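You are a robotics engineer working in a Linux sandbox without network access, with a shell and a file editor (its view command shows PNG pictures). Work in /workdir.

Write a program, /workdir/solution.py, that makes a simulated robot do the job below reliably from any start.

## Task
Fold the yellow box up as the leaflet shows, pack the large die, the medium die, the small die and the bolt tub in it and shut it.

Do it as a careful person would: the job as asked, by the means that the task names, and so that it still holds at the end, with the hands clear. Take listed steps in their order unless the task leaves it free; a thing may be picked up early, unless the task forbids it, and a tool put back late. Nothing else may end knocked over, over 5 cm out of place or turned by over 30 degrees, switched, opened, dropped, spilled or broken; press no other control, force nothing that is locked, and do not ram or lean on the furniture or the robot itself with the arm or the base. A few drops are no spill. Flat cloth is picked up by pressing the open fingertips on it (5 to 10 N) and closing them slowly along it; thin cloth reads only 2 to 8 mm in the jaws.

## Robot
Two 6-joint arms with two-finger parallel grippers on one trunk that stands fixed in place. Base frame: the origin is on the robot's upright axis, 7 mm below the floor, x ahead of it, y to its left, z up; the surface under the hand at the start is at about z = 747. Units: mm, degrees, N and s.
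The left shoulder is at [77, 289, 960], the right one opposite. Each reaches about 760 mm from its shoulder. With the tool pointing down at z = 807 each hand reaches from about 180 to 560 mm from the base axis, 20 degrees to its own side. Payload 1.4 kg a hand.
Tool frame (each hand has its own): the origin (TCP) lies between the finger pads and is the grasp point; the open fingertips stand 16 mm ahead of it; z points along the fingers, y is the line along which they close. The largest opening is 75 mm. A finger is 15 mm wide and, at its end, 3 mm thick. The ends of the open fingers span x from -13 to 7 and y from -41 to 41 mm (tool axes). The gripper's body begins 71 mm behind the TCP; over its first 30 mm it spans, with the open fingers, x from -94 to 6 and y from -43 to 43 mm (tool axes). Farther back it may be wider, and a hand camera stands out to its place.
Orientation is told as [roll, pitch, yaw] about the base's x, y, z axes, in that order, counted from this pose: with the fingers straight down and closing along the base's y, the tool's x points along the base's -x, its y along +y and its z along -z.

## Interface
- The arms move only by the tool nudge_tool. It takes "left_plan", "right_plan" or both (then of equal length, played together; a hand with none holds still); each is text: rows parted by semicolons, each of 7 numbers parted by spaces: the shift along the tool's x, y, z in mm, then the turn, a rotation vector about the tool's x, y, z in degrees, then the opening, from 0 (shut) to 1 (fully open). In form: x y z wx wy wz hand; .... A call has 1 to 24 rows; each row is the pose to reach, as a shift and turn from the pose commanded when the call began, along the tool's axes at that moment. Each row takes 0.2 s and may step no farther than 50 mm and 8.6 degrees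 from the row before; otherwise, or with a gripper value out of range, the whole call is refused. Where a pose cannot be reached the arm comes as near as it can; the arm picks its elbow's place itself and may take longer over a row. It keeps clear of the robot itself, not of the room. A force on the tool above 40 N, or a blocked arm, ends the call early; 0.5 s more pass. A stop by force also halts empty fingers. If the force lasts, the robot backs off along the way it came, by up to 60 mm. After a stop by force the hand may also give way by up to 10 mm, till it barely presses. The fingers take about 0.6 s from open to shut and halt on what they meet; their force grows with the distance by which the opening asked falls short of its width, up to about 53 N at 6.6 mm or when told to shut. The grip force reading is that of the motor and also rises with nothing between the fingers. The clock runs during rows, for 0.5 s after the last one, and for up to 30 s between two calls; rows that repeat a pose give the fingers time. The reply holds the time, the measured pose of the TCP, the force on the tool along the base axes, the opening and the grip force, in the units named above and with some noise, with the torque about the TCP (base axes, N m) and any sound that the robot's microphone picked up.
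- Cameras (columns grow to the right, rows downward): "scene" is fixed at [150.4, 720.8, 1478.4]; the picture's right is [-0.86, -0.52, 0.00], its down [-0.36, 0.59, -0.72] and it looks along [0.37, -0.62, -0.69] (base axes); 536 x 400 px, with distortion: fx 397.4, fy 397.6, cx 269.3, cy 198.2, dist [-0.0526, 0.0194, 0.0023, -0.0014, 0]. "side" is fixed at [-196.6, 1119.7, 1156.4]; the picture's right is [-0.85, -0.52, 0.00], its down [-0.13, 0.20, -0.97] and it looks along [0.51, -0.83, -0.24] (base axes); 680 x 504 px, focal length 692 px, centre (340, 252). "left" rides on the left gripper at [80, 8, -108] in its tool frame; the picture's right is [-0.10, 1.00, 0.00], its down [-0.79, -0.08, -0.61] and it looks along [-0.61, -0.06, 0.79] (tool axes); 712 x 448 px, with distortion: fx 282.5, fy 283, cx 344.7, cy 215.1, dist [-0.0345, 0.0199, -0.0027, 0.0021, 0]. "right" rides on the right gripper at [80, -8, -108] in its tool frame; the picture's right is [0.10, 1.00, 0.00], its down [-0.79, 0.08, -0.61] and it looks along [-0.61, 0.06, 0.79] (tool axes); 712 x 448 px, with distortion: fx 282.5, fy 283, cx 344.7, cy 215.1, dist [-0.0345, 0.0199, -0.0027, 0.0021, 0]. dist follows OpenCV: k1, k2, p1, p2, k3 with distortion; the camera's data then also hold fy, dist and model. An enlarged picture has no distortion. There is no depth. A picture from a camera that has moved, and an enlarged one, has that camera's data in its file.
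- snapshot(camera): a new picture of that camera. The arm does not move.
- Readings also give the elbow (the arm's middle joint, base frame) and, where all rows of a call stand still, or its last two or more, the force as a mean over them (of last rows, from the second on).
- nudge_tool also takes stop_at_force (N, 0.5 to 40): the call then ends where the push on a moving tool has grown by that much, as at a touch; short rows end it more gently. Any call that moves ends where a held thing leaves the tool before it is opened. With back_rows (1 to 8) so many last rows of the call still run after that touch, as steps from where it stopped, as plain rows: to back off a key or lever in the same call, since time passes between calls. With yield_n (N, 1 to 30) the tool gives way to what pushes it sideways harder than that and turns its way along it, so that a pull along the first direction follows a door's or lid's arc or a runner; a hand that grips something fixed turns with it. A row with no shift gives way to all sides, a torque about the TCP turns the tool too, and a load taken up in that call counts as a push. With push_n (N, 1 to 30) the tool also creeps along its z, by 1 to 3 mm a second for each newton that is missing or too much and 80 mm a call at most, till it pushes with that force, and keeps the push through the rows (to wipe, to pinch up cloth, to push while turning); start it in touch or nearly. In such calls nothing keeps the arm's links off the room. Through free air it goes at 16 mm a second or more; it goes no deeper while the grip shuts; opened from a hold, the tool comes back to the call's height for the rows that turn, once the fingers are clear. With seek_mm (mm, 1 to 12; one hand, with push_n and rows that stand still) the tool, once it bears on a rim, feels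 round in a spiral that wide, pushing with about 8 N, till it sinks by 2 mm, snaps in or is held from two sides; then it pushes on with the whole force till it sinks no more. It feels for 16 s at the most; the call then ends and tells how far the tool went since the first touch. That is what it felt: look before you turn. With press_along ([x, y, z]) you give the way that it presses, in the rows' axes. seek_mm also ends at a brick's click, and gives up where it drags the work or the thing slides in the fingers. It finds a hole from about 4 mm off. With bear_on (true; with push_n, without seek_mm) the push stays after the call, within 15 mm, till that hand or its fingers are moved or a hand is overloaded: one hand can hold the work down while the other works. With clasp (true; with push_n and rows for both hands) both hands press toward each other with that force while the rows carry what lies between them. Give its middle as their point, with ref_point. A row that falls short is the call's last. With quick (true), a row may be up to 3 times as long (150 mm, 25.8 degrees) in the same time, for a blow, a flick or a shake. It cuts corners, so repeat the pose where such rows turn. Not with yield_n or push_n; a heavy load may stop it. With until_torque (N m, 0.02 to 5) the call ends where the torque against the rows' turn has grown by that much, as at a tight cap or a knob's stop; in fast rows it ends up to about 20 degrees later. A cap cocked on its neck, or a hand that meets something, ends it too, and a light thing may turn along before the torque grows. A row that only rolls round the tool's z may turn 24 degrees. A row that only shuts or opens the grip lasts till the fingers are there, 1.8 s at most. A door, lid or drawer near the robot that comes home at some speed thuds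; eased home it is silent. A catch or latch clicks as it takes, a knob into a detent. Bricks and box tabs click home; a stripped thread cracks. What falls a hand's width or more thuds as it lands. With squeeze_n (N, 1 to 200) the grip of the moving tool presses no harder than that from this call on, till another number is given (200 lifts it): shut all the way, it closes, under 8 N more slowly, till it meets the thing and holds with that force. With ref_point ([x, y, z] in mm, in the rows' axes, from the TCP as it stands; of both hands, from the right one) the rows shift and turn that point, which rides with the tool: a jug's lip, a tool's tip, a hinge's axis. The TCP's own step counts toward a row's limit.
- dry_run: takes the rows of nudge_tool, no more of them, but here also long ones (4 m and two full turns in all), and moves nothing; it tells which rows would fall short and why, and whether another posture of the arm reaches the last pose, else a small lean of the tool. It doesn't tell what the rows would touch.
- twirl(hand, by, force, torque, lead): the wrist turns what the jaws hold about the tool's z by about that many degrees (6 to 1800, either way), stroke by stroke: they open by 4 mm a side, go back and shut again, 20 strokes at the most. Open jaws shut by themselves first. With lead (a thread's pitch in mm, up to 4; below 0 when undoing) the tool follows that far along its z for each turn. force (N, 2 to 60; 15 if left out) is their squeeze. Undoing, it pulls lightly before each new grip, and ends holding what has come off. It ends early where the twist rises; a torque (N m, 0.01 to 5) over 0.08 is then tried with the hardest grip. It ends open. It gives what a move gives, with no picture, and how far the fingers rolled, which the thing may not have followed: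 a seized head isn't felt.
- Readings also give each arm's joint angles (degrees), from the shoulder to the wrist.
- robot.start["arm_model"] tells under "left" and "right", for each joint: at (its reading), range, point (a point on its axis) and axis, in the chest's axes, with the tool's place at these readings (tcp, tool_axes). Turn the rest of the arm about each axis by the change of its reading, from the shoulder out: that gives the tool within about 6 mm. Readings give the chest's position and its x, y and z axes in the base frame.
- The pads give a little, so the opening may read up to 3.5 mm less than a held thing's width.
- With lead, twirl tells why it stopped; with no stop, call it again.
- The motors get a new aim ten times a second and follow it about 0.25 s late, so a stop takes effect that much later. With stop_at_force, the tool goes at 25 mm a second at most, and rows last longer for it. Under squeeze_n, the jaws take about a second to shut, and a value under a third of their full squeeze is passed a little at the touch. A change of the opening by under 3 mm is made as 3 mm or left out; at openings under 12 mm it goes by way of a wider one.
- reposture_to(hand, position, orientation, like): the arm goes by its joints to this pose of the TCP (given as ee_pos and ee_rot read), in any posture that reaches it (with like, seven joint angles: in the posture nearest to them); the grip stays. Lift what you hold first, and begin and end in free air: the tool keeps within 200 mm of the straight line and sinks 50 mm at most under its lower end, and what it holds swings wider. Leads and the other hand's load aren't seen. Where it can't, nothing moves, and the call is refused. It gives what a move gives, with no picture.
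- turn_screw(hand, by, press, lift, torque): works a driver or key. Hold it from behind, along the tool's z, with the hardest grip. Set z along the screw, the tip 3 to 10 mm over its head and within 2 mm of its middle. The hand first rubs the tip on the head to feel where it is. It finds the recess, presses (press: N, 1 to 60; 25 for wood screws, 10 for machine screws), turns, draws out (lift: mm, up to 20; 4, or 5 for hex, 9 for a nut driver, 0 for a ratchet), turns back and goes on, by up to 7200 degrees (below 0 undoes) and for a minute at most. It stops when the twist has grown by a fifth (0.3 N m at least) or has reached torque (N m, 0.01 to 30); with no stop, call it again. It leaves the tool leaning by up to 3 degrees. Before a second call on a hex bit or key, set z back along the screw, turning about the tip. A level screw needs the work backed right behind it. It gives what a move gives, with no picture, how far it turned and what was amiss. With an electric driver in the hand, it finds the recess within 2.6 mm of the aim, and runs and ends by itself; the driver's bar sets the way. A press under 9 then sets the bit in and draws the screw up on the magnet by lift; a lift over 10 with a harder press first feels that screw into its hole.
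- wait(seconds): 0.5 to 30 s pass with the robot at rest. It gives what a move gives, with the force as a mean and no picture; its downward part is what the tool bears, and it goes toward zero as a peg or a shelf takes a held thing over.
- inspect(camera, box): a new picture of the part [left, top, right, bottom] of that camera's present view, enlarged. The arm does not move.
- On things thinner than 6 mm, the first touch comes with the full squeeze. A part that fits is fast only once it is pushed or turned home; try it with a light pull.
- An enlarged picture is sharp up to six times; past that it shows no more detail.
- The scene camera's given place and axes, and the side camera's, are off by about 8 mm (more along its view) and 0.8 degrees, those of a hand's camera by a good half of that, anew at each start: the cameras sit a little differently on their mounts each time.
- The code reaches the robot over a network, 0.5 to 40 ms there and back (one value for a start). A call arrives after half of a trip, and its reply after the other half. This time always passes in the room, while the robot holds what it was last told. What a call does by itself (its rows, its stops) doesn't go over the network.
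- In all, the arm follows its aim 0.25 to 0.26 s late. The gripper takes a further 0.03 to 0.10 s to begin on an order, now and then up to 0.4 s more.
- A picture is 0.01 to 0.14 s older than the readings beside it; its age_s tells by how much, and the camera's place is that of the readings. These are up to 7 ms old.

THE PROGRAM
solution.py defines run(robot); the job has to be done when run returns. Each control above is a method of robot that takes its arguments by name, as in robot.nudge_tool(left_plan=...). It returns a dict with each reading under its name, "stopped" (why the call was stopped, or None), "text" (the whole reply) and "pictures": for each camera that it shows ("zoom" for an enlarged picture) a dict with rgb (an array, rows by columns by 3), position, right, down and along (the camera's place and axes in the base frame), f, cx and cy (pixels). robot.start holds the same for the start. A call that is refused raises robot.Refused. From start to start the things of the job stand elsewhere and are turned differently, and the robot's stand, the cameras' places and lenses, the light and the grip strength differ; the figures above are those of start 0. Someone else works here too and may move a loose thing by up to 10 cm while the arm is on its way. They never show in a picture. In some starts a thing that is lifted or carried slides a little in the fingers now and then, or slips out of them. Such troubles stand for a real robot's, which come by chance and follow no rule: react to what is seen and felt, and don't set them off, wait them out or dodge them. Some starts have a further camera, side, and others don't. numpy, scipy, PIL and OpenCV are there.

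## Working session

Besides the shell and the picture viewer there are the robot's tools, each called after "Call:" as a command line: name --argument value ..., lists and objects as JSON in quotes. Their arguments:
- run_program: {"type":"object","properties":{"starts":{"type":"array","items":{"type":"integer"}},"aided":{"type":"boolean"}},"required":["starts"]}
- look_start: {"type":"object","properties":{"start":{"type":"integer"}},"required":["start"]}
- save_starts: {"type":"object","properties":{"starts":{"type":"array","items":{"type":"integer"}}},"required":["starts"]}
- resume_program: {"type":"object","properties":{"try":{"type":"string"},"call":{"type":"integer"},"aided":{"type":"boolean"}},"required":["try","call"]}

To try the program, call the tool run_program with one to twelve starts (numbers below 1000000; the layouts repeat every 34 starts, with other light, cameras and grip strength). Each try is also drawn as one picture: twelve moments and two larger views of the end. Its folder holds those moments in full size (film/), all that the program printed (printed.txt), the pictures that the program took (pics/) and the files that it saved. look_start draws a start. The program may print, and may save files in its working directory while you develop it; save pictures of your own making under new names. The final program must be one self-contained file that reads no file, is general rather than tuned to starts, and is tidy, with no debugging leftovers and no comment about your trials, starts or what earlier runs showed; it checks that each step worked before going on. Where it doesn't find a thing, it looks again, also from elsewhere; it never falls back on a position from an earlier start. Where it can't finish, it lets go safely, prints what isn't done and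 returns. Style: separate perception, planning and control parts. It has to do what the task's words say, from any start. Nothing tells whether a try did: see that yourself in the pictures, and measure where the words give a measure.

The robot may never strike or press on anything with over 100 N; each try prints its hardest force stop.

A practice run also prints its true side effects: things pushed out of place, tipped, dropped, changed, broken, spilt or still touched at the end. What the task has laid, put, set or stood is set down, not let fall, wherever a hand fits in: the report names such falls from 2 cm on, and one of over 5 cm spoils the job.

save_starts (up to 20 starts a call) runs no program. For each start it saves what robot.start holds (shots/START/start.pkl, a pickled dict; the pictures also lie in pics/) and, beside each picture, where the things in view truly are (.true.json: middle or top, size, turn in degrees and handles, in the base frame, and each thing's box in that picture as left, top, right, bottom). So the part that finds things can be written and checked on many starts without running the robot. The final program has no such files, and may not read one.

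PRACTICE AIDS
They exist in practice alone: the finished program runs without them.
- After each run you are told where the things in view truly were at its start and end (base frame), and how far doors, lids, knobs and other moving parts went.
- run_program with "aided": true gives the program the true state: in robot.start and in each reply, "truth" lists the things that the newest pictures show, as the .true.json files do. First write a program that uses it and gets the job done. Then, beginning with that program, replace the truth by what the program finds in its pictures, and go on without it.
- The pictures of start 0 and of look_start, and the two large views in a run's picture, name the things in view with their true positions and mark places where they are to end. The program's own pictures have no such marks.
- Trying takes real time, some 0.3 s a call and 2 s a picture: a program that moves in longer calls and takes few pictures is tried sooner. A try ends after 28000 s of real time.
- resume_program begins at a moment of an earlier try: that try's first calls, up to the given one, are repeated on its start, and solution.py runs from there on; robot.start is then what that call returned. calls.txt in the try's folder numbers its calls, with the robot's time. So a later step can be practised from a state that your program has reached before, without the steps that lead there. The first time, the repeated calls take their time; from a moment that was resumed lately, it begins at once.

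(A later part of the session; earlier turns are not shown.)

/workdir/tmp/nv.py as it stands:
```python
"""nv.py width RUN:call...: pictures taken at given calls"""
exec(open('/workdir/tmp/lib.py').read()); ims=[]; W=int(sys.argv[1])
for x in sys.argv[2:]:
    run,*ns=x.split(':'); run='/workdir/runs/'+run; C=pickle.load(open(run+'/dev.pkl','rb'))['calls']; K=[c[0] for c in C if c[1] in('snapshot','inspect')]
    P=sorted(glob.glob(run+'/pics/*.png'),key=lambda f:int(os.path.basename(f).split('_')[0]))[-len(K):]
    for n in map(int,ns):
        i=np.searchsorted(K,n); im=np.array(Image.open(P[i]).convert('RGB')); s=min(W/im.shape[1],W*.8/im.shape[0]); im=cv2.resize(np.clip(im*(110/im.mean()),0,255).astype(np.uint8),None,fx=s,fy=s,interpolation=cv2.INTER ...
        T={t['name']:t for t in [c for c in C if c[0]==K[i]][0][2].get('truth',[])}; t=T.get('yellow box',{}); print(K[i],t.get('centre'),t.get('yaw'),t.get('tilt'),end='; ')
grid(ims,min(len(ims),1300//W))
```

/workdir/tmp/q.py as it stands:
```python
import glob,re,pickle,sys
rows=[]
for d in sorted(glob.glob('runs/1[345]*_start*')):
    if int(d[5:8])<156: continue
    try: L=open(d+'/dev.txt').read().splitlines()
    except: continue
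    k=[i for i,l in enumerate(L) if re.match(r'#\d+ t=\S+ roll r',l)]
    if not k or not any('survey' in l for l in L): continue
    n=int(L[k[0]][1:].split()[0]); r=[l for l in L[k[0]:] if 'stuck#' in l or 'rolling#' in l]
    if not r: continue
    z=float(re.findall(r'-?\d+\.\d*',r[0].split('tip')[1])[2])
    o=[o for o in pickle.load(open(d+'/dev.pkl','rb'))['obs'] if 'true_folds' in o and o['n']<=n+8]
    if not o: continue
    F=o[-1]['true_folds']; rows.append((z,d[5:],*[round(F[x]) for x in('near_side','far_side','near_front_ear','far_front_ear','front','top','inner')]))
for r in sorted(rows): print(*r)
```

Call:
run_program --starts '[514,500,507,17,107,111,510,102]' --aided true

```text
start 514: the program ran to its end; ended at 890 s after 408 calls; force stops 0; side effects: none; picture: runs/156_start514/film.png
truly, at the start (base frame, mm): yellow box middle [429.0, 81.0, 745.0], turned 18.0 degrees; large die middle [612.0, -105.0, 760.0], turned 111.0 degrees; yellow box inside top [428.0, 82.0, 747.0], turned 18.0 degrees; medium die middle [350.0, -98.0, 759.0], turned 103.0 degrees; small die middle [351.0, -180.0, 758.0], turned -103.0 degrees; bolt tub middle [507.0, -184.0, 759.0], turned -66.0 degrees; yellow box left side middle [324.0, 46.0, 745.0], turned to -0.0 degrees (shut 90.0, open 0.0); yellow box left back ear middle [294.0, 137.0, 745.0], turned to 0.0 degrees (shut 90.0, open 0.0); yellow box left front ear middle [354.0, -46.0, 745.0], turned to -0.0 degrees (shut 90.0, open 0.0); yellow box left lid wing middle [275.0, 230.0, 745.0], turned to 0.0 degrees (shut 90.0, open 0.0); yellow box back wall middle [399.0, 172.0, 745.0], turned to -0.0 degrees (shut 90.0, open 0.0); yellow box front wall middle [459.0, -10.0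, 745.0], turned to -0.0 degrees (shut 90.0, open 0.0); yellow box inner wall middle [476.0, -62.0, 745.0], turned to -0.0 degrees (shut 90.0, open 0.0); yellow box wall top middle [467.0, -36.0, 745.0], turned to -0.0 degrees (shut 90.0, open 0.0); yellow box lid middle [371.0, 258.0, 745.0], turned to 0.0 degrees (shut 90.0, open 0.0); yellow box right side middle [534.0, 115.0, 745.0], turned to 0.0 degrees (shut 90.0, open 0.0)
truly, at the end (base frame, mm): yellow box middle [364.0, 170.0, 745.0], turned -11.0 degrees; large die middle [612.0, -105.0, 760.0], turned 111.0 degrees; yellow box inside top [364.0, 172.0, 747.0], turned -11.0 degrees; medium die middle [350.0, -99.0, 759.0], turned 103.0 degrees; small die middle [351.0, -180.0, 758.0], turned -103.0 degrees; bolt tub middle [507.0, -184.0, 759.0], turned -66.0 degrees; yellow box wall top middle [350.0, 103.0, 793.0], turned to 90.4 degrees (shut 90.0, open 0.0); yellow box inner wall middle [351.0, 107.0, 770.0], turned to 88.8 degrees (shut 90.0, open 0.0); yellow box front wall middle [350.0, 100.0, 770.0], turned to 89.4 degrees (shut 90.0, open 0.0); yellow box left back ear middle [318.0, 248.0, 769.0], turned to 91.8 degrees (shut 90.0, open 0.0); yellow box back wall middle [382.0, 264.0, 745.0], turned to 0.0 degrees (shut 90.0, open 0.0); yellow box left front ear middle [294.0, 114.0, 770.0], turned to 89.6 degrees (shut 90.0, open 0.0); yellow box right back ear middle [435.0, 225.0, 769.0], turned to 91.9 degrees (shut 90.0, open 0.0); yellow box right front ear middle [407.0, 92.0, 770.0], turned to 89.6 degrees (shut 90.0, open 0.0); yellow box left side middle [279.0, 187.0, 770.0], turned to 89.7 degrees (shut 90.0, open 0.0); yellow box right side middle [449.0, 154.0, 770.0], turned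 to 89.7 degrees (shut 90.0, open 0.0)
truly, parts that move: yellow box left side turns from 90 (shut) to 0 (open) degrees: -0 at the start, -0 to 145.1 on the way, 89.7 at the end; yellow box left back ear turns from 90 (shut) to 0 (open) degrees: 0 at the start, -22.9 to 165.5 on the way, 91.8 at the end; yellow box left front ear turns from 90 (shut) to 0 (open) degrees: -0 at the start, -22.8 to 134 on the way, 89.6 at the end; yellow box left lid wing turns from 90 (shut) to 0 (open) degrees: 0 at the start, 0 to 0.1 on the way, 0.1 at the end; yellow box back wall turns from 90 (shut) to 0 (open) degrees: -0 at the start, -0.7 to 2.7 on the way, 0 at the end; yellow box front wall turns from 90 (shut) to 0 (open) degrees: -0 at the start, -10.3 to 92.6 on the way, 89.4 at the end; yellow box inner wall turns from 90 (shut) to 0 (open) degrees: -0 at the start, -0.7 to 108.6 on the way, 88.8 at the end; yellow box wall top turns from 90 (shut) to 0 (open) degrees: -0 at the start, -0.3 to 97.3 on the way, 90.4 at the end

start 500: the program ran to its end; ended at 801 s after 436 calls; force stops 0; side effects: none; picture: runs/156_start500/film.png
truly, at the start (base frame, mm): yellow box middle [337.0, 169.0, 749.0], turned 23.0 degrees; large die middle [322.0, -176.0, 764.0], turned -174.0 degrees; yellow box inside top [336.0, 171.0, 750.0], turned 23.0 degrees; medium die middle [511.0, -146.0, 762.0], turned -51.0 degrees; small die middle [408.0, -184.0, 761.0], turned -177.0 degrees; bolt tub middle [356.0, -98.0, 763.0], turned 108.0 degrees; yellow box front wall middle [374.0, 81.0, 749.0], turned to -0.0 degrees (shut 90.0, open 0.0); yellow box left side middle [235.0, 126.0, 749.0], turned to -0.0 degrees (shut 90.0, open 0.0); yellow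 box left front ear middle [273.0, 36.0, 749.0], turned to -0.0 degrees (shut 90.0, open 0.0); yellow box wall top middle [385.0, 56.0, 749.0], turned to -0.0 degrees (shut 90.0, open 0.0); yellow box inner wall middle [396.0, 31.0, 749.0], turned to -0.0 degrees (shut 90.0, open 0.0); yellow box back wall middle [299.0, 257.0, 749.0], turned to -0.0 degrees (shut 90.0, open 0.0); yellow box left back ear middle [198.0, 214.0, 749.0], turned to 0.0 degrees (shut 90.0, open 0.0); yellow box right side middle [438.0, 213.0, 749.0], turned to -0.0 degrees (shut 90.0, open 0.0); yellow box right front ear middle [476.0, 123.0, 749.0], turned to -0.0 degrees (shut 90.0, open 0.0); yellow box right back ear middle [401.0, 300.0, 749.0], turned to 0.0 degrees (shut 90.0, open 0.0)
truly, at the end (base frame, mm): yellow box middle [370.0, 137.0, 749.0], turned -1.0 degrees; large die middle [322.0, -176.0, 764.0], turned -174.0 degrees; yellow box inside top [370.0, 139.0, 750.0], turned -1.0 degrees; medium die middle [511.0, -146.0, 762.0], turned -51.0 degrees; small die middle [408.0, -184.0, 761.0], turned -177.0 degrees; bolt tub middle [356.0, -98.0, 763.0], turned 108.0 degrees; yellow box wall top middle [369.0, 68.0, 797.0], turned to 89.4 degrees (shut 90.0, open 0.0); yellow box inner wall middle [369.0, 72.0, 773.0], turned to 89.7 degrees (shut 90.0, open 0.0); yellow box front wall middle [369.0, 65.0, 773.0], turned to 89.4 degrees (shut 90.0, open 0.0); yellow box left back ear middle [312.0, 206.0, 773.0], turned to 90.3 degrees (shut 90.0, open 0.0); yellow box left front ear middle [312.0, 69.0, 773.0], turned to 89.6 degrees (shut 90.0, open 0.0); yellow box back wall middle [372.0, 233.0, 749.0], turned to 0.0 degrees (shut 90.0, open 0.0); yellow box right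 front ear middle [427.0, 67.0, 773.0], turned to 89.6 degrees (shut 90.0, open 0.0); yellow box right back ear middle [431.0, 203.0, 773.0], turned to 91.3 degrees (shut 90.0, open 0.0); yellow box left side middle [284.0, 138.0, 773.0], turned to 89.3 degrees (shut 90.0, open 0.0); yellow box right side middle [457.0, 135.0, 773.0], turned to 89.3 degrees (shut 90.0, open 0.0)
truly, parts that move: yellow box front wall turns from 90 (shut) to 0 (open) degrees: -0 at the start, -8.9 to 90.5 on the way, 89.4 at the end; yellow box left side turns from 90 (shut) to 0 (open) degrees: -0 at the start, -0 to 146.6 on the way, 89.3 at the end; yellow box left front ear turns from 90 (shut) to 0 (open) degrees: -0 at the start, -24.4 to 134.7 on the way, 89.6 at the end; yellow box wall top turns from 90 (shut) to 0 (open) degrees: -0 at the start, -0.3 to 96.9 on the way, 89.4 at the end; yellow box inner wall turns from 90 (shut) to 0 (open) degrees: -0 at the start, -1.6 to 106.8 on the way, 89.7 at the end; yellow box back wall turns from 90 (shut) to 0 (open) degrees: -0 at the start, -1 to 1.6 on the way, 0 at the end; yellow box left back ear turns from 90 (shut) to 0 (open) degrees: 0 at the start, -24.4 to 163.7 on the way, 90.3 at the end; yellow box right side turns from 90 (shut) to 0 (open) degrees: -0 at the start, -0 to 148.1 on the way, 89.3 at the end

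start 507: the program ran to its end; ended at 886 s after 476 calls; force stops 0; side effects: none; picture: runs/156_start507/film.png
truly, at the start (base frame, mm): yellow box middle [331.0, 141.0, 737.0], turned 0.0 degrees; large die middle [454.0, -107.0, 752.0], turned -169.0 degrees; yellow box inside top [331.0, 143.0, 739.0], turned 0.0 degrees; medium die middle [327.0, -73.0, 751.0], turned -84.0 degrees; small die middle [530.0, -96.0, 750.0], turned 163.0 degrees; bolt tub middle [391.0, -125.0, 751.0], turned -3.0 degrees; yellow box front wall middle [332.0, 45.0, 737.0], turned to -0.0 degrees (shut 90.0, open 0.0); yellow box wall top middle [332.0, 18.0, 737.0], turned to -0.0 degrees (shut 90.0, open 0.0); yellow box left side middle [221.0, 141.0, 737.0], turned to -0.0 degrees (shut 90.0, open 0.0); yellow box inner wall middle [332.0, -9.0, 737.0], turned to 0.0 degrees (shut 90.0, open 0.0); yellow box left front ear middle [221.0, 43.0, 737.0], turned to -0.0 degrees (shut 90.0, open 0.0); yellow box right side middle [442.0, 142.0, 737.0], turned to 0.0 degrees (shut 90.0, open 0.0); yellow box back wall middle [331.0, 237.0, 737.0], turned to -0.0 degrees (shut 90.0, open 0.0); yellow box right front ear middle [442.0, 44.0, 737.0], turned to -0.0 degrees (shut 90.0, open 0.0); yellow box left back ear middle [220.0, 236.0, 737.0], turned to 0.0 degrees (shut 90.0, open 0.0); yellow box right back ear middle [441.0, 237.0, 737.0], turned to 0.0 degrees (shut 90.0, open 0.0)
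truly, at the end (base frame, mm): yellow box middle [364.0, 138.0, 737.0], turned -1.0 degrees; large die middle [454.0, -107.0, 752.0], turned -169.0 degrees; yellow box inside top [364.0, 140.0, 739.0], turned -1.0 degrees; medium die middle [327.0, -73.0, 751.0], turned -84.0 degrees; small die middle [530.0, -96.0, 750.0], turned 163.0 degrees; bolt tub middle [391.0, -125.0, 751.0], turned -3.0 degrees; yellow box wall top middle [363.0, 69.0, 785.0], turned to 91.7 degrees (shut 90.0, open 0.0); yellow box left back ear middle [306.0, 207.0, 761.0], turned to 90.2 degrees (shut 90.0, open 0.0); yellow box inner wall middle [363.0, 73.0, 761.0], turned to 87.5 degrees (shut 90.0, open 0.0); yellow box front wall middle [363.0, 66.0, 761.0], turned to 89.4 degrees (shut 90.0, open 0.0); yellow box back wall middle [366.0, 234.0, 737.0], turned to 0.0 degrees (shut 90.0, open 0.0); yellow box left front ear middle [306.0, 71.0, 761.0], turned to 89.6 degrees (shut 90.0, open 0.0); yellow box right front ear middle [420.0, 69.0, 761.0], turned to 89.6 degrees (shut 90.0, open 0.0); yellow box right back ear middle [425.0, 205.0, 761.0], turned to 91.0 degrees (shut 90.0, open 0.0); yellow box left side middle [278.0, 140.0, 761.0], turned to 89.6 degrees (shut 90.0, open 0.0); yellow box right side middle [451.0, 136.0, 761.0], turned to 89.6 degrees (shut 90.0, open 0.0)
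truly, parts that move: yellow box front wall turns from 90 (shut) to 0 (open) degrees: -0 at the start, -9.1 to 90.5 on the way, 89.4 at the end; yellow box wall top turns from 90 (shut) to 0 (open) degrees: -0 at the start, -0.3 to 96.9 on the way, 91.7 at the end; yellow box left side turns from 90 (shut) to 0 (open) degrees: -0 at the start, -0 to 144.8 on the way, 89.6 at the end; yellow box inner wall turns from 90 (shut) to 0 (open) degrees: 0 at the start, 0 to 105.2 on the way, 87.5 at the end; yellow box left front ear turns from 90 (shut) to 0 (open) degrees: -0 at the start, -18.5 to 134.4 on the way, 89.6 at the end; yellow box right side turns from 90 (shut) to 0 (open) degrees: 0 at the start, 0 to 146.9 on the way, 89.6 at the end; yellow box back wall turns from 90 (shut) to 0 (open) degrees: -0 at the start, -3.7 to 2.4 on the way, 0 at the end; yellow box right front ear turns from 90 (shut) to 0 (open) degrees: -0 at the start, -23.1 to 134.9 on the way, 89.6 at the end

start 17: the program ran to its end; ended at 965 s after 457 calls; force stops 0; side effects: none; picture: runs/156_start17/film.png
truly, at the start (base frame, mm): yellow box middle [513.0, 164.0, 743.0], turned 16.0 degrees; large die middle [590.0, -175.0, 758.0], turned 0.0 degrees; yellow box inside top [513.0, 165.0, 744.0], turned 16.0 degrees; medium die middle [452.0, -169.0, 756.0], turned -93.0 degrees; small die middle [339.0, -41.0, 755.0], turned 27.0 degrees; bolt tub middle [511.0, -126.0, 757.0], turned 94.0 degrees; yellow box left side middle [407.0, 133.0, 743.0], turned to 0.0 degrees (shut 90.0, open 0.0); yellow box left back ear middle [380.0, 224.0, 743.0], turned to 0.0 degrees (shut 90.0, open 0.0); yellow box left front ear middle [434.0, 39.0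, 743.0], turned to -0.0 degrees (shut 90.0, open 0.0); yellow box left lid wing middle [364.0, 317.0, 743.0], turned to 0.0 degrees (shut 90.0, open 0.0); yellow box back wall middle [486.0, 256.0, 743.0], turned to -0.0 degrees (shut 90.0, open 0.0); yellow box front wall middle [540.0, 72.0, 743.0], turned to -0.0 degrees (shut 90.0, open 0.0); yellow box wall top middle [547.0, 45.0, 743.0], turned to -0.0 degrees (shut 90.0, open 0.0); yellow box inner wall middle [555.0, 19.0, 743.0], turned to 0.0 degrees (shut 90.0, open 0.0); yellow box lid middle [461.0, 342.0, 743.0], turned to -0.0 degrees (shut 90.0, open 0.0); yellow box right side middle [619.0, 194.0, 743.0], turned to 0.0 degrees (shut 90.0, open 0.0)
truly, at the end (base frame, mm): yellow box middle [369.0, 116.0, 743.0], turned -21.0 degrees; large die middle [588.0, -97.0, 758.0], turned 0.0 degrees; yellow box inside top [369.0, 118.0, 744.0], turned -21.0 degrees; medium die middle [452.0, -169.0, 756.0], turned -93.0 degrees; small die middle [339.0, -41.0, 755.0], turned 27.0 degrees; bolt tub middle [511.0, -126.0, 757.0], turned 94.0 degrees; yellow box wall top middle [345.0, 52.0, 791.0], turned to 88.7 degrees (shut 90.0, open 0.0); yellow box inner wall middle [346.0, 55.0, 767.0], turned to 90.4 degrees (shut 90.0, open 0.0); yellow box front wall middle [343.0, 49.0, 767.0], turned to 89.4 degrees (shut 90.0, open 0.0); yellow box left back ear middle [337.0, 201.0, 767.0], turned to 90.5 degrees (shut 90.0, open 0.0); yellow box back wall middle [402.0, 206.0, 743.0], turned to -0.0 degrees (shut 90.0, open 0.0); yellow box left front ear middle [291.0, 72.0, 767.0], turned to 89.6 degrees (shut 90.0, open 0.0); yellow box right front ear middle [399.0, 32.0, 767.0], turned to 89.6 degrees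 (shut 90.0, open 0.0); yellow box right back ear middle [449.0, 161.0, 767.0], turned to 86.0 degrees (shut 90.0, open 0.0); yellow box left side middle [287.0, 146.0, 767.0], turned to 89.2 degrees (shut 90.0, open 0.0); yellow box right side middle [450.0, 86.0, 767.0], turned to 89.2 degrees (shut 90.0, open 0.0)
truly, parts that move: yellow box left side turns from 90 (shut) to 0 (open) degrees: 0 at the start, 0 to 142.7 on the way, 89.2 at the end; yellow box left back ear turns from 90 (shut) to 0 (open) degrees: 0 at the start, -16.8 to 164.8 on the way, 90.5 at the end; yellow box left front ear turns from 90 (shut) to 0 (open) degrees: -0 at the start, -16.8 to 134.3 on the way, 89.6 at the end; yellow box left lid wing turns from 90 (shut) to 0 (open) degrees: 0 at the start, 0 to 0 on the way, 0 at the end; yellow box back wall turns from 90 (shut) to 0 (open) degrees: -0 at the start, -0.7 to 0.5 on the way, -0 at the end; yellow box front wall turns from 90 (shut) to 0 (open) degrees: -0 at the start, -1.9 to 92.8 on the way, 89.4 at the end; yellow box wall top turns from 90 (shut) to 0 (open) degrees: -0 at the start, -0.7 to 97.4 on the way, 88.7 at the end; yellow box inner wall turns from 90 (shut) to 0 (open) degrees: 0 at the start, -0.5 to 100.7 on the way, 90.4 at the end

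start 107: the program ran to its end; ended at 719 s after 387 calls; force stops 0; side effects: none; picture: runs/156_start107/film.png
truly, at the start (base frame, mm): yellow box middle [435.0, 94.0, 736.0], turned -28.0 degrees; large die middle [593.0, -89.0, 751.0], turned 166.0 degrees; yellow box inside top [436.0, 96.0, 737.0], turned -28.0 degrees; medium die middle [335.0, -105.0, 749.0], turned -46.0 degrees; small die middle [478.0, -168.0, 748.0], turned -178.0 degrees; bolt tub middle [626.0, -168.0, 750.0], turned 85.0 degrees; yellow box left front ear middle [292.0, 59.0, 736.0], turned to -0.0 degrees (shut 90.0, open 0.0); yellow box left side middle [337.0, 146.0, 736.0], turned to 0.0 degrees (shut 90.0, open 0.0); yellow box front wall middle [391.0, 9.0, 736.0], turned to -0.0 degrees (shut 90.0, open 0.0); yellow box wall top middle [378.0, -15.0, 736.0], turned to -0.0 degrees (shut 90.0, open 0.0); yellow box inner wall middle [366.0, -39.0, 736.0], turned to 0.0 degrees (shut 90.0, open 0.0); yellow box left back ear middle [382.0, 230.0, 736.0], turned to 0.0 degrees (shut 90.0, open 0.0); yellow box back wall middle [480.0, 179.0, 736.0], turned to -0.0 degrees (shut 90.0, open 0.0); yellow box right front ear middle [488.0, -43.0, 736.0], turned to -0.0 degrees (shut 90.0, open 0.0); yellow box right side middle [533.0, 43.0, 736.0], turned to 0.0 degrees (shut 90.0, open 0.0); yellow box left lid wing middle [435.0, 308.0, 736.0], turned to 0.0 degrees (shut 90.0, open 0.0)
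truly, at the end (base frame, mm): yellow box middle [386.0, 120.0, 736.0], turned -11.0 degrees; large die middle [593.0, -89.0, 751.0], turned 166.0 degrees; yellow box inside top [386.0, 122.0, 737.0], turned -11.0 degrees; medium die middle [335.0, -105.0, 749.0], turned -46.0 degrees; small die middle [478.0, -168.0, 748.0], turned -178.0 degrees; bolt tub middle [626.0, -168.0, 750.0], turned 85.0 degrees; yellow box wall top middle [372.0, 53.0, 784.0], turned to 91.2 degrees (shut 90.0, open 0.0); yellow box inner wall middle [373.0, 57.0, 760.0], turned to 87.9 degrees (shut 90.0, open 0.0); yellow box front wall middle [372.0, 50.0, 760.0], turned to 89.4 degrees (shut 90.0, open 0.0); yellow box left back ear middle [341.0, 199.0, 760.0], turned to 90.1 degrees (shut 90.0, open 0.0); yellow box left front ear middle [316.0, 65.0, 760.0], turned to 89.6 degrees (shut 90.0, open 0.0); yellow box back wall middle [405.0, 214.0, 736.0], turned to 0.0 degrees (shut 90.0, open 0.0); yellow box right back ear middle [458.0, 177.0, 760.0], turned to 85.4 degrees (shut 90.0, open 0.0); yellow box right front ear middle [429.0, 42.0, 760.0], turned to 89.6 degrees (shut 90.0, open 0.0); yellow box left side middle [301.0, 138.0, 760.0], turned to 89.7 degrees (shut 90.0, open 0.0); yellow box right side middle [471.0, 103.0, 760.0], turned to 89.7 degrees (shut 90.0, open 0.0)
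truly, parts that move: yellow box left front ear turns from 90 (shut) to 0 (open) degrees: -0 at the start, -26.7 to 134.7 on the way, 89.6 at the end; yellow box left side turns from 90 (shut) to 0 (open) degrees: 0 at the start, 0 to 148.1 on the way, 89.7 at the end; yellow box front wall turns from 90 (shut) to 0 (open) degrees: -0 at the start, -4 to 92.7 on the way, 89.4 at the end; yellow box wall top turns from 90 (shut) to 0 (open) degrees: -0 at the start, -0.3 to 97.2 on the way, 91.2 at the end; yellow box inner wall turns from 90 (shut) to 0 (open) degrees: 0 at the start, -2 to 104.6 on the way, 87.9 at the end; yellow box left back ear turns from 90 (shut) to 0 (open) degrees: 0 at the start, -26.8 to 163.7 on the way, 90.1 at the end; yellow box back wall turns from 90 (shut) to 0 (open) degrees: -0 at the start, -0.7 to 0.6 on the way, 0 at the end; yellow box right front ear turns from 90 (shut) to 0 (open) degrees: -0 at the start, -5.1 to 131.1 on the way, 89.6 at the end

start 111: the program ran to its end; ended at 956 s after 453 calls; force stops 0; side effects: none; picture: runs/156_start111/film.png
truly, at the start (base frame, mm): yellow box middle [479.0, 133.0, 732.0], turned -6.0 degrees; large die middle [534.0, -87.0, 747.0], turned 179.0 degrees; yellow box inside top [479.0, 134.0, 733.0], turned -6.0 degrees; medium die middle [631.0, -113.0, 745.0], turned -131.0 degrees; small die middle [438.0, -178.0, 744.0], turned 42.0 degrees; bolt tub middle [515.0, -175.0, 746.0], turned -110.0 degrees; yellow box left side middle [368.0, 144.0, 732.0], turned to -0.0 degrees (shut 90.0, open 0.0); yellow box left front ear middle [359.0, 47.0, 732.0], turned to -0.0 degrees (shut 90.0, open 0.0); yellow box left back ear middle [378.0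, 238.0, 732.0], turned to 0.0 degrees (shut 90.0, open 0.0); yellow box front wall middle [469.0, 37.0, 732.0], turned to -0.0 degrees (shut 90.0, open 0.0); yellow box wall top middle [466.0, 10.0, 732.0], turned to -0.0 degrees (shut 90.0, open 0.0); yellow box back wall middle [488.0, 228.0, 732.0], turned to -0.0 degrees (shut 90.0, open 0.0); yellow box inner wall middle [464.0, -17.0, 732.0], turned to 0.0 degrees (shut 90.0, open 0.0); yellow box left lid wing middle [398.0, 331.0, 732.0], turned to 0.0 degrees (shut 90.0, open 0.0); yellow box lid middle [497.0, 318.0, 732.0], turned to -0.0 degrees (shut 90.0, open 0.0); yellow box right side middle [589.0, 122.0, 732.0], turned to 0.0 degrees (shut 90.0, open 0.0)
truly, at the end (base frame, mm): yellow box middle [407.0, 156.0, 732.0], turned -11.0 degrees; large die middle [534.0, -87.0, 747.0], turned 179.0 degrees; yellow box inside top [407.0, 158.0, 733.0], turned -11.0 degrees; medium die middle [631.0, -113.0, 745.0], turned -131.0 degrees; small die middle [438.0, -178.0, 744.0], turned 42.0 degrees; bolt tub middle [515.0, -175.0, 746.0], turned -110.0 degrees; yellow box wall top middle [394.0, 89.0, 780.0], turned to 90.9 degrees (shut 90.0, open 0.0); yellow box left back ear middle [362.0, 235.0, 756.0], turned to 88.8 degrees (shut 90.0, open 0.0); yellow box inner wall middle [394.0, 92.0, 756.0], turned to 88.3 degrees (shut 90.0, open 0.0); yellow box front wall middle [393.0, 85.0, 756.0], turned to 89.4 degrees (shut 90.0, open 0.0); yellow box back wall middle [426.0, 250.0, 732.0], turned to 0.0 degrees (shut 90.0, open 0.0); yellow box right back ear middle [479.0, 210.0, 756.0], turned to 92.8 degrees (shut 90.0, open 0.0); yellow box right front ear middle [450.0, 78.0, 756.0], turned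 to 89.6 degrees (shut 90.0, open 0.0); yellow box left front ear middle [337.0, 100.0, 756.0], turned to 89.6 degrees (shut 90.0, open 0.0); yellow box left side middle [322.0, 173.0, 756.0], turned to 89.6 degrees (shut 90.0, open 0.0); yellow box right side middle [492.0, 139.0, 756.0], turned to 89.6 degrees (shut 90.0, open 0.0)
truly, parts that move: yellow box left side turns from 90 (shut) to 0 (open) degrees: -0 at the start, -0 to 143.4 on the way, 89.6 at the end; yellow box left front ear turns from 90 (shut) to 0 (open) degrees: -0 at the start, -17.7 to 134.4 on the way, 89.6 at the end; yellow box left back ear turns from 90 (shut) to 0 (open) degrees: 0 at the start, -17.7 to 163.9 on the way, 88.8 at the end; yellow box front wall turns from 90 (shut) to 0 (open) degrees: -0 at the start, -5 to 90.5 on the way, 89.4 at the end; yellow box wall top turns from 90 (shut) to 0 (open) degrees: -0 at the start, -0.3 to 96.8 on the way, 90.9 at the end; yellow box back wall turns from 90 (shut) to 0 (open) degrees: -0 at the start, -0.7 to 1.3 on the way, 0 at the end; yellow box inner wall turns from 90 (shut) to 0 (open) degrees: 0 at the start, 0 to 101.6 on the way, 88.3 at the end; yellow box left lid wing turns from 90 (shut) to 0 (open) degrees: 0 at the start, 0 to 0 on the way, 0 at the end

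start 510: the program ran to its end; ended at 790 s after 363 calls; force stops 0; side effects: none; picture: runs/156_start510/film.png
truly, at the start (base frame, mm): yellow box middle [499.0, 177.0, 748.0], turned 2.0 degrees; large die middle [520.0, -139.0, 763.0], turned 152.0 degrees; yellow box inside top [498.0, 179.0, 750.0], turned 2.0 degrees; medium die middle [669.0, -88.0, 762.0], turned -169.0 degrees; small die middle [420.0, -53.0, 761.0], turned -62.0 degrees; bolt tub middle [431.0, -197.0, 762.0], turned 60.0 degrees; yellow box left front ear middle [391.0, 77.0, 748.0], turned to -0.0 degrees (shut 90.0, open 0.0); yellow box left side middle [388.0, 174.0, 748.0], turned to 0.0 degrees (shut 90.0, open 0.0); yellow box left back ear middle [386.0, 270.0, 748.0], turned to 0.0 degrees (shut 90.0, open 0.0); yellow box front wall middle [501.0, 82.0, 748.0], turned to -0.0 degrees (shut 90.0, open 0.0); yellow box wall top middle [502.0, 54.0, 748.0], turned to -0.0 degrees (shut 90.0, open 0.0); yellow box inner wall middle [503.0, 27.0, 748.0], turned to 0.0 degrees (shut 90.0, open 0.0); yellow box back wall middle [496.0, 273.0, 748.0], turned to -0.0 degrees (shut 90.0, open 0.0); yellow box left lid wing middle [393.0, 364.0, 748.0], turned to 0.0 degrees (shut 90.0, open 0.0); yellow box right front ear middle [612.0, 83.0, 748.0], turned to -0.0 degrees (shut 90.0, open 0.0); yellow box right side middle [609.0, 180.0, 748.0], turned to 0.0 degrees (shut 90.0, open 0.0)
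truly, at the end (base frame, mm): yellow box middle [417.0, 156.0, 748.0], turned 8.0 degrees; large die middle [520.0, -139.0, 763.0], turned 152.0 degrees; yellow box inside top [416.0, 158.0, 750.0], turned 8.0 degrees; medium die middle [669.0, -88.0, 762.0], turned -169.0 degrees; small die middle [420.0, -53.0, 761.0], turned -62.0 degrees; bolt tub middle [431.0, -197.0, 762.0], turned 60.0 degrees; yellow box wall top middle [426.0, 88.0, 796.0], turned to 90.3 degrees (shut 90.0, open 0.0); yellow box inner wall middle [426.0, 92.0, 773.0], turned to 88.9 degrees (shut 90.0, open 0.0); yellow box front wall middle [427.0, 85.0, 773.0], turned to 89.4 degrees (shut 90.0, open 0.0); yellow box left back ear middle [348.0, 215.0, 773.0], turned to 90.2 degrees (shut 90.0, open 0.0); yellow box left front ear middle [369.0, 80.0, 773.0], turned to 89.6 degrees (shut 90.0, open 0.0); yellow box back wall middle [403.0, 251.0, 748.0], turned to 0.0 degrees (shut 90.0, open 0.0); yellow box right front ear middle [483.0, 96.0, 773.0], turned to 89.6 degrees (shut 90.0, open 0.0); yellow box right back ear middle [466.0, 231.0, 773.0], turned to 91.8 degrees (shut 90.0, open 0.0); yellow box left side middle [331.0, 144.0, 773.0], turned to 89.4 degrees (shut 90.0, open 0.0); yellow box right side middle [502.0, 168.0, 773.0], turned to 89.4 degrees (shut 90.0, open 0.0)
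truly, parts that move: yellow box left front ear turns from 90 (shut) to 0 (open) degrees: -0 at the start, -17.5 to 133.9 on the way, 89.6 at the end; yellow box left side turns from 90 (shut) to 0 (open) degrees: 0 at the start, 0 to 144.3 on the way, 89.4 at the end; yellow box left back ear turns from 90 (shut) to 0 (open) degrees: 0 at the start, -17.6 to 163.7 on the way, 90.2 at the end; yellow box front wall turns from 90 (shut) to 0 (open) degrees: -0 at the start, -6.6 to 91.6 on the way, 89.4 at the end; yellow box wall top turns from 90 (shut) to 0 (open) degrees: -0 at the start, -0.3 to 97 on the way, 90.3 at the end; yellow box inner wall turns from 90 (shut) to 0 (open) degrees: 0 at the start, 0 to 102 on the way, 88.9 at the end; yellow box back wall turns from 90 (shut) to 0 (open) degrees: -0 at the start, -0.7 to 1.8 on the way, 0 at the end; yellow box left lid wing turns from 90 (shut) to 0 (open) degrees: 0 at the start, 0 to 0.1 on the way, 0.1 at the end

start 102: the program ran to its end; ended at 1300 s after 577 calls; force stops 0; side effects: none; picture: runs/156_start102/film.png
truly, at the start (base frame, mm): yellow box middle [498.0, 178.0, 748.0], turned 2.0 degrees; large die middle [520.0, -139.0, 763.0], turned 152.0 degrees; yellow box inside top [498.0, 179.0, 750.0], turned 2.0 degrees; medium die middle [669.0, -88.0, 762.0], turned -169.0 degrees; small die middle [420.0, -52.0, 761.0], turned -62.0 degrees; bolt tub middle [431.0, -197.0, 762.0], turned 60.0 degrees; yellow box left side middle [388.0, 175.0, 748.0], turned to 0.0 degrees (shut 90.0, open 0.0); yellow box left back ear middle [385.0, 270.0, 748.0], turned to 0.0 degrees (shut 90.0, open 0.0); yellow box left front ear middle [391.0, 77.0, 748.0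], turned to -0.0 degrees (shut 90.0, open 0.0); yellow box back wall middle [496.0, 273.0, 748.0], turned to -0.0 degrees (shut 90.0, open 0.0); yellow box left lid wing middle [393.0, 364.0, 748.0], turned to 0.0 degrees (shut 90.0, open 0.0); yellow box front wall middle [501.0, 82.0, 748.0], turned to -0.0 degrees (shut 90.0, open 0.0); yellow box wall top middle [502.0, 55.0, 748.0], turned to -0.0 degrees (shut 90.0, open 0.0); yellow box lid middle [493.0, 364.0, 748.0], turned to -0.0 degrees (shut 90.0, open 0.0); yellow box inner wall middle [503.0, 28.0, 748.0], turned to 0.0 degrees (shut 90.0, open 0.0); yellow box right side middle [609.0, 181.0, 748.0], turned to 0.0 degrees (shut 90.0, open 0.0)
truly, at the end (base frame, mm): yellow box middle [396.0, 119.0, 748.0], turned -21.0 degrees; large die middle [520.0, -139.0, 763.0], turned 152.0 degrees; yellow box inside top [397.0, 120.0, 750.0], turned -21.0 degrees; medium die middle [669.0, -88.0, 762.0], turned -169.0 degrees; small die middle [395.0, -110.0, 761.0], turned -61.0 degrees; bolt tub middle [431.0, -197.0, 762.0], turned 60.0 degrees; yellow box wall top middle [371.0, 55.0, 796.0], turned to 89.9 degrees (shut 90.0, open 0.0); yellow box inner wall middle [372.0, 58.0, 773.0], turned to 89.3 degrees (shut 90.0, open 0.0); yellow box front wall middle [370.0, 52.0, 773.0], turned to 89.4 degrees (shut 90.0, open 0.0); yellow box left back ear middle [365.0, 204.0, 773.0], turned to 90.2 degrees (shut 90.0, open 0.0); yellow box back wall middle [431.0, 208.0, 748.0], turned to 0.0 degrees (shut 90.0, open 0.0); yellow box right front ear middle [424.0, 34.0, 773.0], turned to 89.6 degrees (shut 90.0, open 0.0); yellow box left front ear middle [317.0, 76.0, 773.0], turned to 89.6 degrees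 (shut 90.0, open 0.0); yellow box right back ear middle [476.0, 160.0, 773.0], turned to 91.2 degrees (shut 90.0, open 0.0); yellow box left side middle [315.0, 150.0, 773.0], turned to 89.5 degrees (shut 90.0, open 0.0); yellow box right side middle [477.0, 87.0, 773.0], turned to 89.5 degrees (shut 90.0, open 0.0)
truly, parts that move: yellow box left side turns from 90 (shut) to 0 (open) degrees: 0 at the start, 0 to 140.4 on the way, 89.5 at the end; yellow box left back ear turns from 90 (shut) to 0 (open) degrees: 0 at the start, -12.1 to 164.1 on the way, 90.2 at the end; yellow box left front ear turns from 90 (shut) to 0 (open) degrees: -0 at the start, -12.1 to 134.9 on the way, 89.6 at the end; yellow box back wall turns from 90 (shut) to 0 (open) degrees: -0 at the start, -1.9 to 2.2 on the way, 0 at the end; yellow box left lid wing turns from 90 (shut) to 0 (open) degrees: 0 at the start, 0 to 0.3 on the way, 0.3 at the end; yellow box front wall turns from 90 (shut) to 0 (open) degrees: -0 at the start, -8.1 to 94 on the way, 89.4 at the end; yellow box wall top turns from 90 (shut) to 0 (open) degrees: -0 at the start, -0.2 to 92.9 on the way, 89.9 at the end; yellow box lid turns from 90 (shut) to 0 (open) degrees: -0 at the start, -0 to 1.4 on the way, 0 at the end
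Trying again: left hand out of reach, approached as far as the arm can row 20 (row 20: the arm would meet the other arm; sho
Trying again: left hand out of reach, approached as far as the arm can row 20 (row 20: the arm would meet the other arm; sho
```

```bash
cd /workdir; sed -i 's/<137/<156/' tmp/q.py; python tmp/q.py; for d in runs/156_*; do echo $d $(grep -c " front r" $d/dev.txt) $(grep -c "front_ear [lr]" $d/dev.txt); grep "stuck#\|rolling#\|click\|PRINT\|limit" $d/dev.txt | sed 's/tip.*dev \[.*\] op/op/' | cut -c1-150|head -12; done
```

```text
4.6 156_start500 73 73 70 70 22 45 1
9.3 156_start111 72 73 69 68 24 39 3
9.6 156_start507 72 71 70 69 33 38 1
42.4 156_start510 72 72 69 68 28 29 1
45.8 156_start107 73 72 69 68 31 30 2
46.7 156_start514 73 73 70 70 37 31 1
49.3 156_start102 72 73 70 70 34 25 1
54.2 156_start17 70 72 69 69 23 40 1
runs/156_start102 1 4
PRINT #339 Trying again: left hand out of reach, approached as far as the arm can row 20 (row 20: the arm would meet the other arm; short by 20.0 mm a
PRINT #368 Trying again: left hand out of reach, approached as far as the arm can row 20 (row 20: the arm would meet the other arm; short by 18.0 mm a
   stuck#533 op 38.7 front=93 top=67 inner=10 ns=82 nfe=117 fs=82 ffe=117
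   stuck#536 op 51.0 front=72 top=92 fs=90
   rolling#539 op 54.3 top=54 inner=4 ns=79 fs=79
   rolling#556 op 46.3 front=89 top=92 inner=69 fs=90
   [566] click, click 
runs/156_start107 2 2
   stuck#362 op 38.2 front=90 top=86 fs=92 ffe=107
   rolling#365 op 51.1 front=90 top=97 inner=59 fs=90
   [375] click, click 
runs/156_start111 1 2
   rolling#435 op 40.7 front=89 top=97 inner=62 fs=90 fbe=93
   [441] click, click 
runs/156_start17 3 2
   stuck#437 op 39.4 front=92 top=71 inner=11 ns=84 nfe=117 fs=84 ffe=117
   rolling#440 op 51.4 front=89 top=97 inner=57 fs=90
   [446] click, click 
runs/156_start500 2 2
   rolling#414 op 45.5 front=89 top=97 inner=62 fs=91
   [424] click, click 
runs/156_start507 2 2
   rolling#454 op 42.9 front=89 top=97 inner=62 fs=90
   [464] click, click 
runs/156_start510 1 2
   stuck#339 op 38.2 front=90 top=90 inner=14 nfe=102 fs=92 ffe=102
   rolling#342 op 51.3 front=90 top=97 inner=60 fs=90
   [351] click, click 
runs/156_start514 2 2
   stuck#374 op 38.8 front=91 top=88 inner=14 nfe=106 fs=92 ffe=106
   rolling#377 op 51.0 front=90 top=97 inner=59 fs=90
   [395] click, click 
```

```bash
cd /workdir; grep -h "stuck#\|rolling#" runs/156_*/dev.txt | cut -c1-75; grep -h "pinched#" runs/156_start514/dev.txt | cut -c1-150; grep -B7 -A3 "PRINT" runs/156_start102/dev.txt | cut -c1-130
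```

```text
   stuck#533 tip [ -4.7 -73.9  49.3] dev [ -4.7 -11.4  -0.1] op 38.7 front=
   stuck#536 tip [  0.1 -63.5  44.6] dev [ 0.1 -7.5 -1. ] op 51.0 front=72 
   rolling#539 tip [ -10.5 -101.6    4.6] dev [-10.5 -47.5 -40.3] op 54.3 t
   rolling#556 tip [ -5.1 -76.6   2.5] dev [ -5.2 -18.5 -45.5] op 46.3 fron
   stuck#362 tip [-21.8 -71.3  45.8] dev [-1.8 -8.8 -3.5] op 38.2 front=90 
   rolling#365 tip [-23.  -74.6   3.7] dev [ -3.  -18.6 -41.9] op 51.1 fron
   rolling#435 tip [ -5.3 -74.5   9.3] dev [ -5.3 -13.5 -40.7] op 40.7 fron
   stuck#437 tip [ -1.4 -67.9  54.2] dev [-1.4 -6.4  5.1] op 39.4 front=92 
   rolling#440 tip [ -0.6 -73.5   8.8] dev [ -0.6 -17.5 -36.8] op 51.4 fron
   rolling#414 tip [-11.4 -77.2   4.6] dev [-11.4 -18.  -44.7] op 45.5 fron
   rolling#454 tip [ -8.  -76.2   9.6] dev [ -8.  -15.3 -40.2] op 42.9 fron
   stuck#339 tip [ -6.  -67.4  42.4] dev [-6.1 -4.9 -8.9] op 38.2 front=90 
   rolling#342 tip [-17.4 -72.9   3.4] dev [-17.5 -16.8 -44.3] op 51.3 fron
   stuck#374 tip [ -3.  -70.6  46.7] dev [-3.  -8.2 -3.7] op 38.8 front=91 
   rolling#377 tip [ -5.3 -73.9   5.3] dev [ -5.3 -17.9 -41.4] op 51.0 fron
   pinched#384 tip [ -5.  -70.3  15.4] dev [-5.  -1.2 -3.2] op 8.8 front=90 top=72 inner=108 fs=88
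   pinched#390 tip [ -5.1 -71.2   9.4] dev [-5.1 -2.  -9.1] op 8.8 front=90 top=78 inner=102 fs=89
   pinched#396 tip [ -4.5 -71.    9.4] dev [-4.5 -1.9 -9.1] op 8.8 front=90 top=93 inner=88 fs=89
   pinched#402 tip [ -4.7 -71.3   9.3] dev [-4.7 -2.2 -9.3] op 8.8 front=90 top=94 inner=87 fs=90
  see#304 (382,139,-7)  agree 0.61/64
  see#315 (380,138,-6) fbe=87 agree 0.82/227
#316 t=669/621 near_back_ear l (-1, 0, 174.0) pin [  55. -152.] tilt 10
  see#321 (380,138,-6)  agree 0.78/142
  see#331 (381,139,-6) nbe=90 agree 0.82/276
#332 t=709/678 near_front_ear l (-1, 0, 135) pin [  55. -152.] tilt 40
  see#338 (381,139,-6)  agree 0.92/206
PRINT #339 Trying again: left hand out of reach, approached as far as the arm can row 20 (row 20: the arm would meet the other arm
  see#354 (382,139,-6)  agree 0.93/923
  examined#354 ns=79 nbe=90 fs=80 fbe=89
   find#357 1 ['s2', 'm3', 'l3', 'b3']
   find#360 2 ['s3', 'l5', 'm11', 'b3']
   find#363 3 ['s3', 'l5', 'm12', 'b4']
#363 t=778/736 near_front_ear l (-1, 24, 135) pin [  55. -152.] tilt 40
  see#367 (381,139,-6)  agree 0.91/205
PRINT #368 Trying again: left hand out of reach, approached as far as the arm can row 20 (row 20: the arm would meet the other arm
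  see#383 (381,139,-6)  agree 0.94/936
  examined#383 ns=79 nbe=90 fs=80 fbe=90
   find#386 1 ['s2', 'm3', 'l3', 'b3']
```

```bash
cd /workdir; tail -32 runs/154_start518/dev.txt | cut -c1-130; cat src/items.py; sed -n '/^def free_corners/,/^def [a-eg-z]/p' src/plan.py; grep -n "^CORNERS" src/*.py
```

```text
#570 t=1256 pack -
   move#570 m R (436,-215)>(380,-68) tilt 0 cost 0
   spot#576 medium die shift [ 0.9  2.1 -1.8] like 0.92 err 4
   spot#587 medium die shift [-0.5 -6. ] like 0.96 err 4
  see#589 (424,-85,17)  agree 0.88/255
#589 t=1282 pack -
   move#589 s R (522,-240)>(466,-95) tilt 10 cost 1
   spot#592 small die shift [ 3.2  1.1 -1.6] like 0.94 err 4
   spot#604 small die shift [-3.5 -5. ] like 0.76 err 4
  see#606 (424,-84,17)  agree 0.95/238
#606 t=1307 pack -
   move#606 b R (560,-168)>(395,-116) tilt 0 cost 2
   spot#613 bolt tub shift [ 2.1  2.7 -1.8] like 0.91 err 7
   spot#628 bolt tub shift [-3.  -2.5] like 0.87 err 4
  see#630 (424,-85,17)  agree 0.90/272
#630 t=1351 pack -
   find#632 1 ['s1', 'l1', 'm171']
   find#634 2 ['l3', 'm3', 's215', 'b4']
   find#636 3 ['l3', 'm3', 's176', 'b10']
   find#638 4 ['l4', 'm3', 's176', 'b10']
   find#640 5 ['l4', 'm4', 's176', 'b10']
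   find#642 6 ['l4', 'm3', 's176', 'b3']
   find#644 7 ['l4', 'm3', 's176', 'b3']
   find#647 8 ['m3', 'l4', 's176', 'b3']
   find#649 9 ['m3', 'l4', 's176', 'b3']
   find#651 10 ['m3', 'l4', 's176', 'b4']
   find#653 11 ['m3', 'l4', 's176', 'b4']
   find#655 12 ['m3', 'l4', 's176', 'b4']
   find#657 13 ['m3', 'l4', 's176', 'b4']
   find#659 14 ['m3', 'l4', 's176', 'b4']
PRINT #661 Not done: packing the box, shutting the box (the small die cannot be found)
END #666 t=1458 wall 1523
ITEM_PROFILES = {"large die": ((23, 0), (23, 11), (20.7, 33)), "medium die": ((19.5, 0), (19.5, 10), (17.2, 30)),
                 "small die": ((17, 0), (17, 10), (14.7, 28)), "bolt tub": ((19, 0), (20, 24), (20, 31))}
BORES = {"large die": 16.4, "medium die": 12.9, "small die": 10.3}
ITEM_SEEN = 0.5


class Item:
    """A round thing to pack: rings of (radius, height) give its shape, and its place is the middle of its foot."""

    def __init__(self, name):
        self.name, self.profile, self.place = name, np.array(ITEM_PROFILES[name], float), None
        self.radius, self.height = self.profile.max(0)
        self.lidded, self.ring = name not in BORES, BORES.get(name, 17.0)
        self.weight = 0.5 if self.lidded else self.radius ** 2 * self.height / 8000
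        self.shifts, self.failures = 0, []

    def outline(self, places, eye):
        """Points round its outline at each of these places, as seen from the eye, and their outward normals."""
        sight = unit(places + [0, 0, self.height / 2] - eye)[:, None]
        side, turns = unit(np.cross(sight, [0, 0, 1])), np.arange(9, 360, 18)[:, None]
        normals = side * cosd(turns) + np.cross(side, sight) * sind(turns)
        level = normals * [1, 1, 0]
        rings = self.profile[(np.stack([np.linalg.norm(level, axis=-1), normals[..., 2]], -1) @ self.profile.T).argmax(-1)]
        return places[:, None] + unit(level) * rings[..., :1] + [0, 0, 1] * rings[..., 1:], normals


def glow(colours):
    """How warm and bright colours are: the table and the card have more of it than the things to pack."""
    logs = np.log(colours + 10)
    return (logs[..., 0] - logs[..., 2]) / 0.3 + logs.mean(-1) / 0.5


def item_scores(item, places, views, box, slack):
    """For each place: how much (up to 1) the views look like the item within slack (mm) of it, and how sharp its outline is."""
    sums, weights = np.zeros((2, len(places))), np.full(len(places), 1.0)
    frames = np.array(list(box.panels.values()))
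    for view in views:
        eye, near = view.pose[:3, 3], view.sees(places + [0, 0, item.height])
        points, normals = item.outline(places[near], eye)
        grain = np.maximum(np.linalg.norm(places[near] - eye, axis=1) / view.f[0], 0.6)[:, None]
        inside, inner, outer, outside = (sample(view.smooth, view.project(points + normals * step[..., None]))
                                         for step in (-slack - grain, -0.8 * grain, 0.8 * grain, slack + grain))
        tops, outward = places[near, None] + [0, 0, item.height], unit(normals * [1, 1, 0])
        rim, middle = (sample(view.smooth, view.project(tops + outward * (item.ring + s * (0.6 + 0.6 * grain[..., None])))) for s in (1, -1))
        bore = np.log((rim + 10) / (middle + 10)).mean(-1) * (not item.lidded)
        blue = (middle[..., 2] > 1.35 * middle[..., 0] + 25).mean(1, keepdims=True)
        if item.lidded:
            likeness = np.tanh(np.linalg.norm(outside - inside, axis=-1) / 40) * np.minimum(2 * blue, 1)
        else:
            likeness = 0.75 * np.tanh(glow(outside) - glow(inside)) + 0.25 * np.tanh(5 * bore)
            likeness *= (1 - blue) * (yellowness(inside) < 35) * (inside.min(-1) < 150)
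        sharpness = np.tanh(np.linalg.norm(np.log((outer + 10) / (inner + 10)), axis=-1)) + 2 * np.tanh(bore)
        uncovered = card_met(frames, eye, (points - slack * normals).reshape(-1, 3)).min(1).reshape(-1, points.shape[1]) > -3
        shown = view.sees(points + slack * normals) & uncovered
        sums[:, near] += (np.array([likeness, sharpness]) * shown / grain).sum(-1)
        weights[near] += ((0.2 + 0.8 * shown) * shown.any(1, keepdims=True) / grain).sum(1)
    return sums / weights


def square(reach, step):
    return np.array(list(product(np.arange(-reach, reach + 0.1, step), np.arange(-reach, reach + 0.1, step), [0])))


def pinpoint(item, near, views, box):
    """The place near a guess at which the views show the item best, with its likeness and sharpness there."""
    for offsets, weights in ((square(12, 3), (1, 0.5)), (square(3, 1), (0.3, 1)), (square(1, 0.5), (0.3, 1))):
        scores = item_scores(item, near + offsets, views, box, 2.5)
        best = (weights @ scores).argmax()
        near = near + offsets[best]
    return near, *scores[:, best]


def sight(item, view, box):
    """Where a hand's camera sees an item, and its likeness there. Its size tells the range, whatever the hand's true height."""
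    place = pinpoint(item, pinpoint(item, item.place, [view], box)[0], [view], box)[0]
    away = unit(place + [0, 0, item.height / 2] - view.pose[:3, 3])
    offsets = (square(2, 0.5) + np.arange(-16, 17, 2)[:, None, None] * away).reshape(-1, 3)
    likeness, sharpness = item_scores(item, place + offsets, [view], box, 2.5)
    best = (0.3 * likeness + sharpness - (offsets[:, 2] / 16) ** 2).argmax()
    return place + offsets[best], likeness[best]


def find_items(items, places, views, box):
    """Looks for the items among these places, and tells those of a kind apart by size; gives the places of those found."""
    found = {}
    for kind in filter(None, ([item for item in items if item.lidded == lidded] for lidded in (False, True))):
        scores, fits = item_scores(kind[len(kind) // 2], places, views, box, 4.5)[0], []
        while scores.max(initial=0) > 0.6 * ITEM_SEEN and len(fits) < len(kind) + 3:
            fits.append([pinpoint(item, places[scores.argmax()], views, box) for item in kind])
            scores[np.linalg.norm(places - places[scores.argmax()], axis=1) < 36] = 0
        kept = []
        for fit in sorted(fits, key=lambda fit: -max(likeness for _, likeness, _ in fit)):
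            apart = all(np.linalg.norm(fit[0][0] - other[0][0]) > 30 for other in kept)
            if apart and len(kept) < len(kind) and max(likeness for _, likeness, _ in fit) > ITEM_SEEN:
                kept.append(fit)
        sharpness = np.array([[each[2] for each in fit] for fit in kept]).reshape(-1, len(kind))
        found.update({kind[i]: kept[k][i][0] for k, i in zip(*linear_sum_assignment(-sharpness))})
    return found
src/ways.py:345:CORNERS = np.array([(x, y, CARD) for y in (28, -22) for x in (37, -37)])
```

```bash
cd /workdir; python tmp/nv.py 430 154_start518:632:634:636:638:640:642
```

```text
632 [426.0, -92.0, 732.0] 17.0 0; 634 [426.0, -92.0, 732.0] 17.0 0; 636 [426.0, -92.0, 732.0] 17.0 0; 638 [426.0, -92.0, 732.0] 17.0 0; 640 [426.0, -92.0, 732.0] 17.0 0; 642 [426.0, -92.0, 732.0] 17.0 0; 
```

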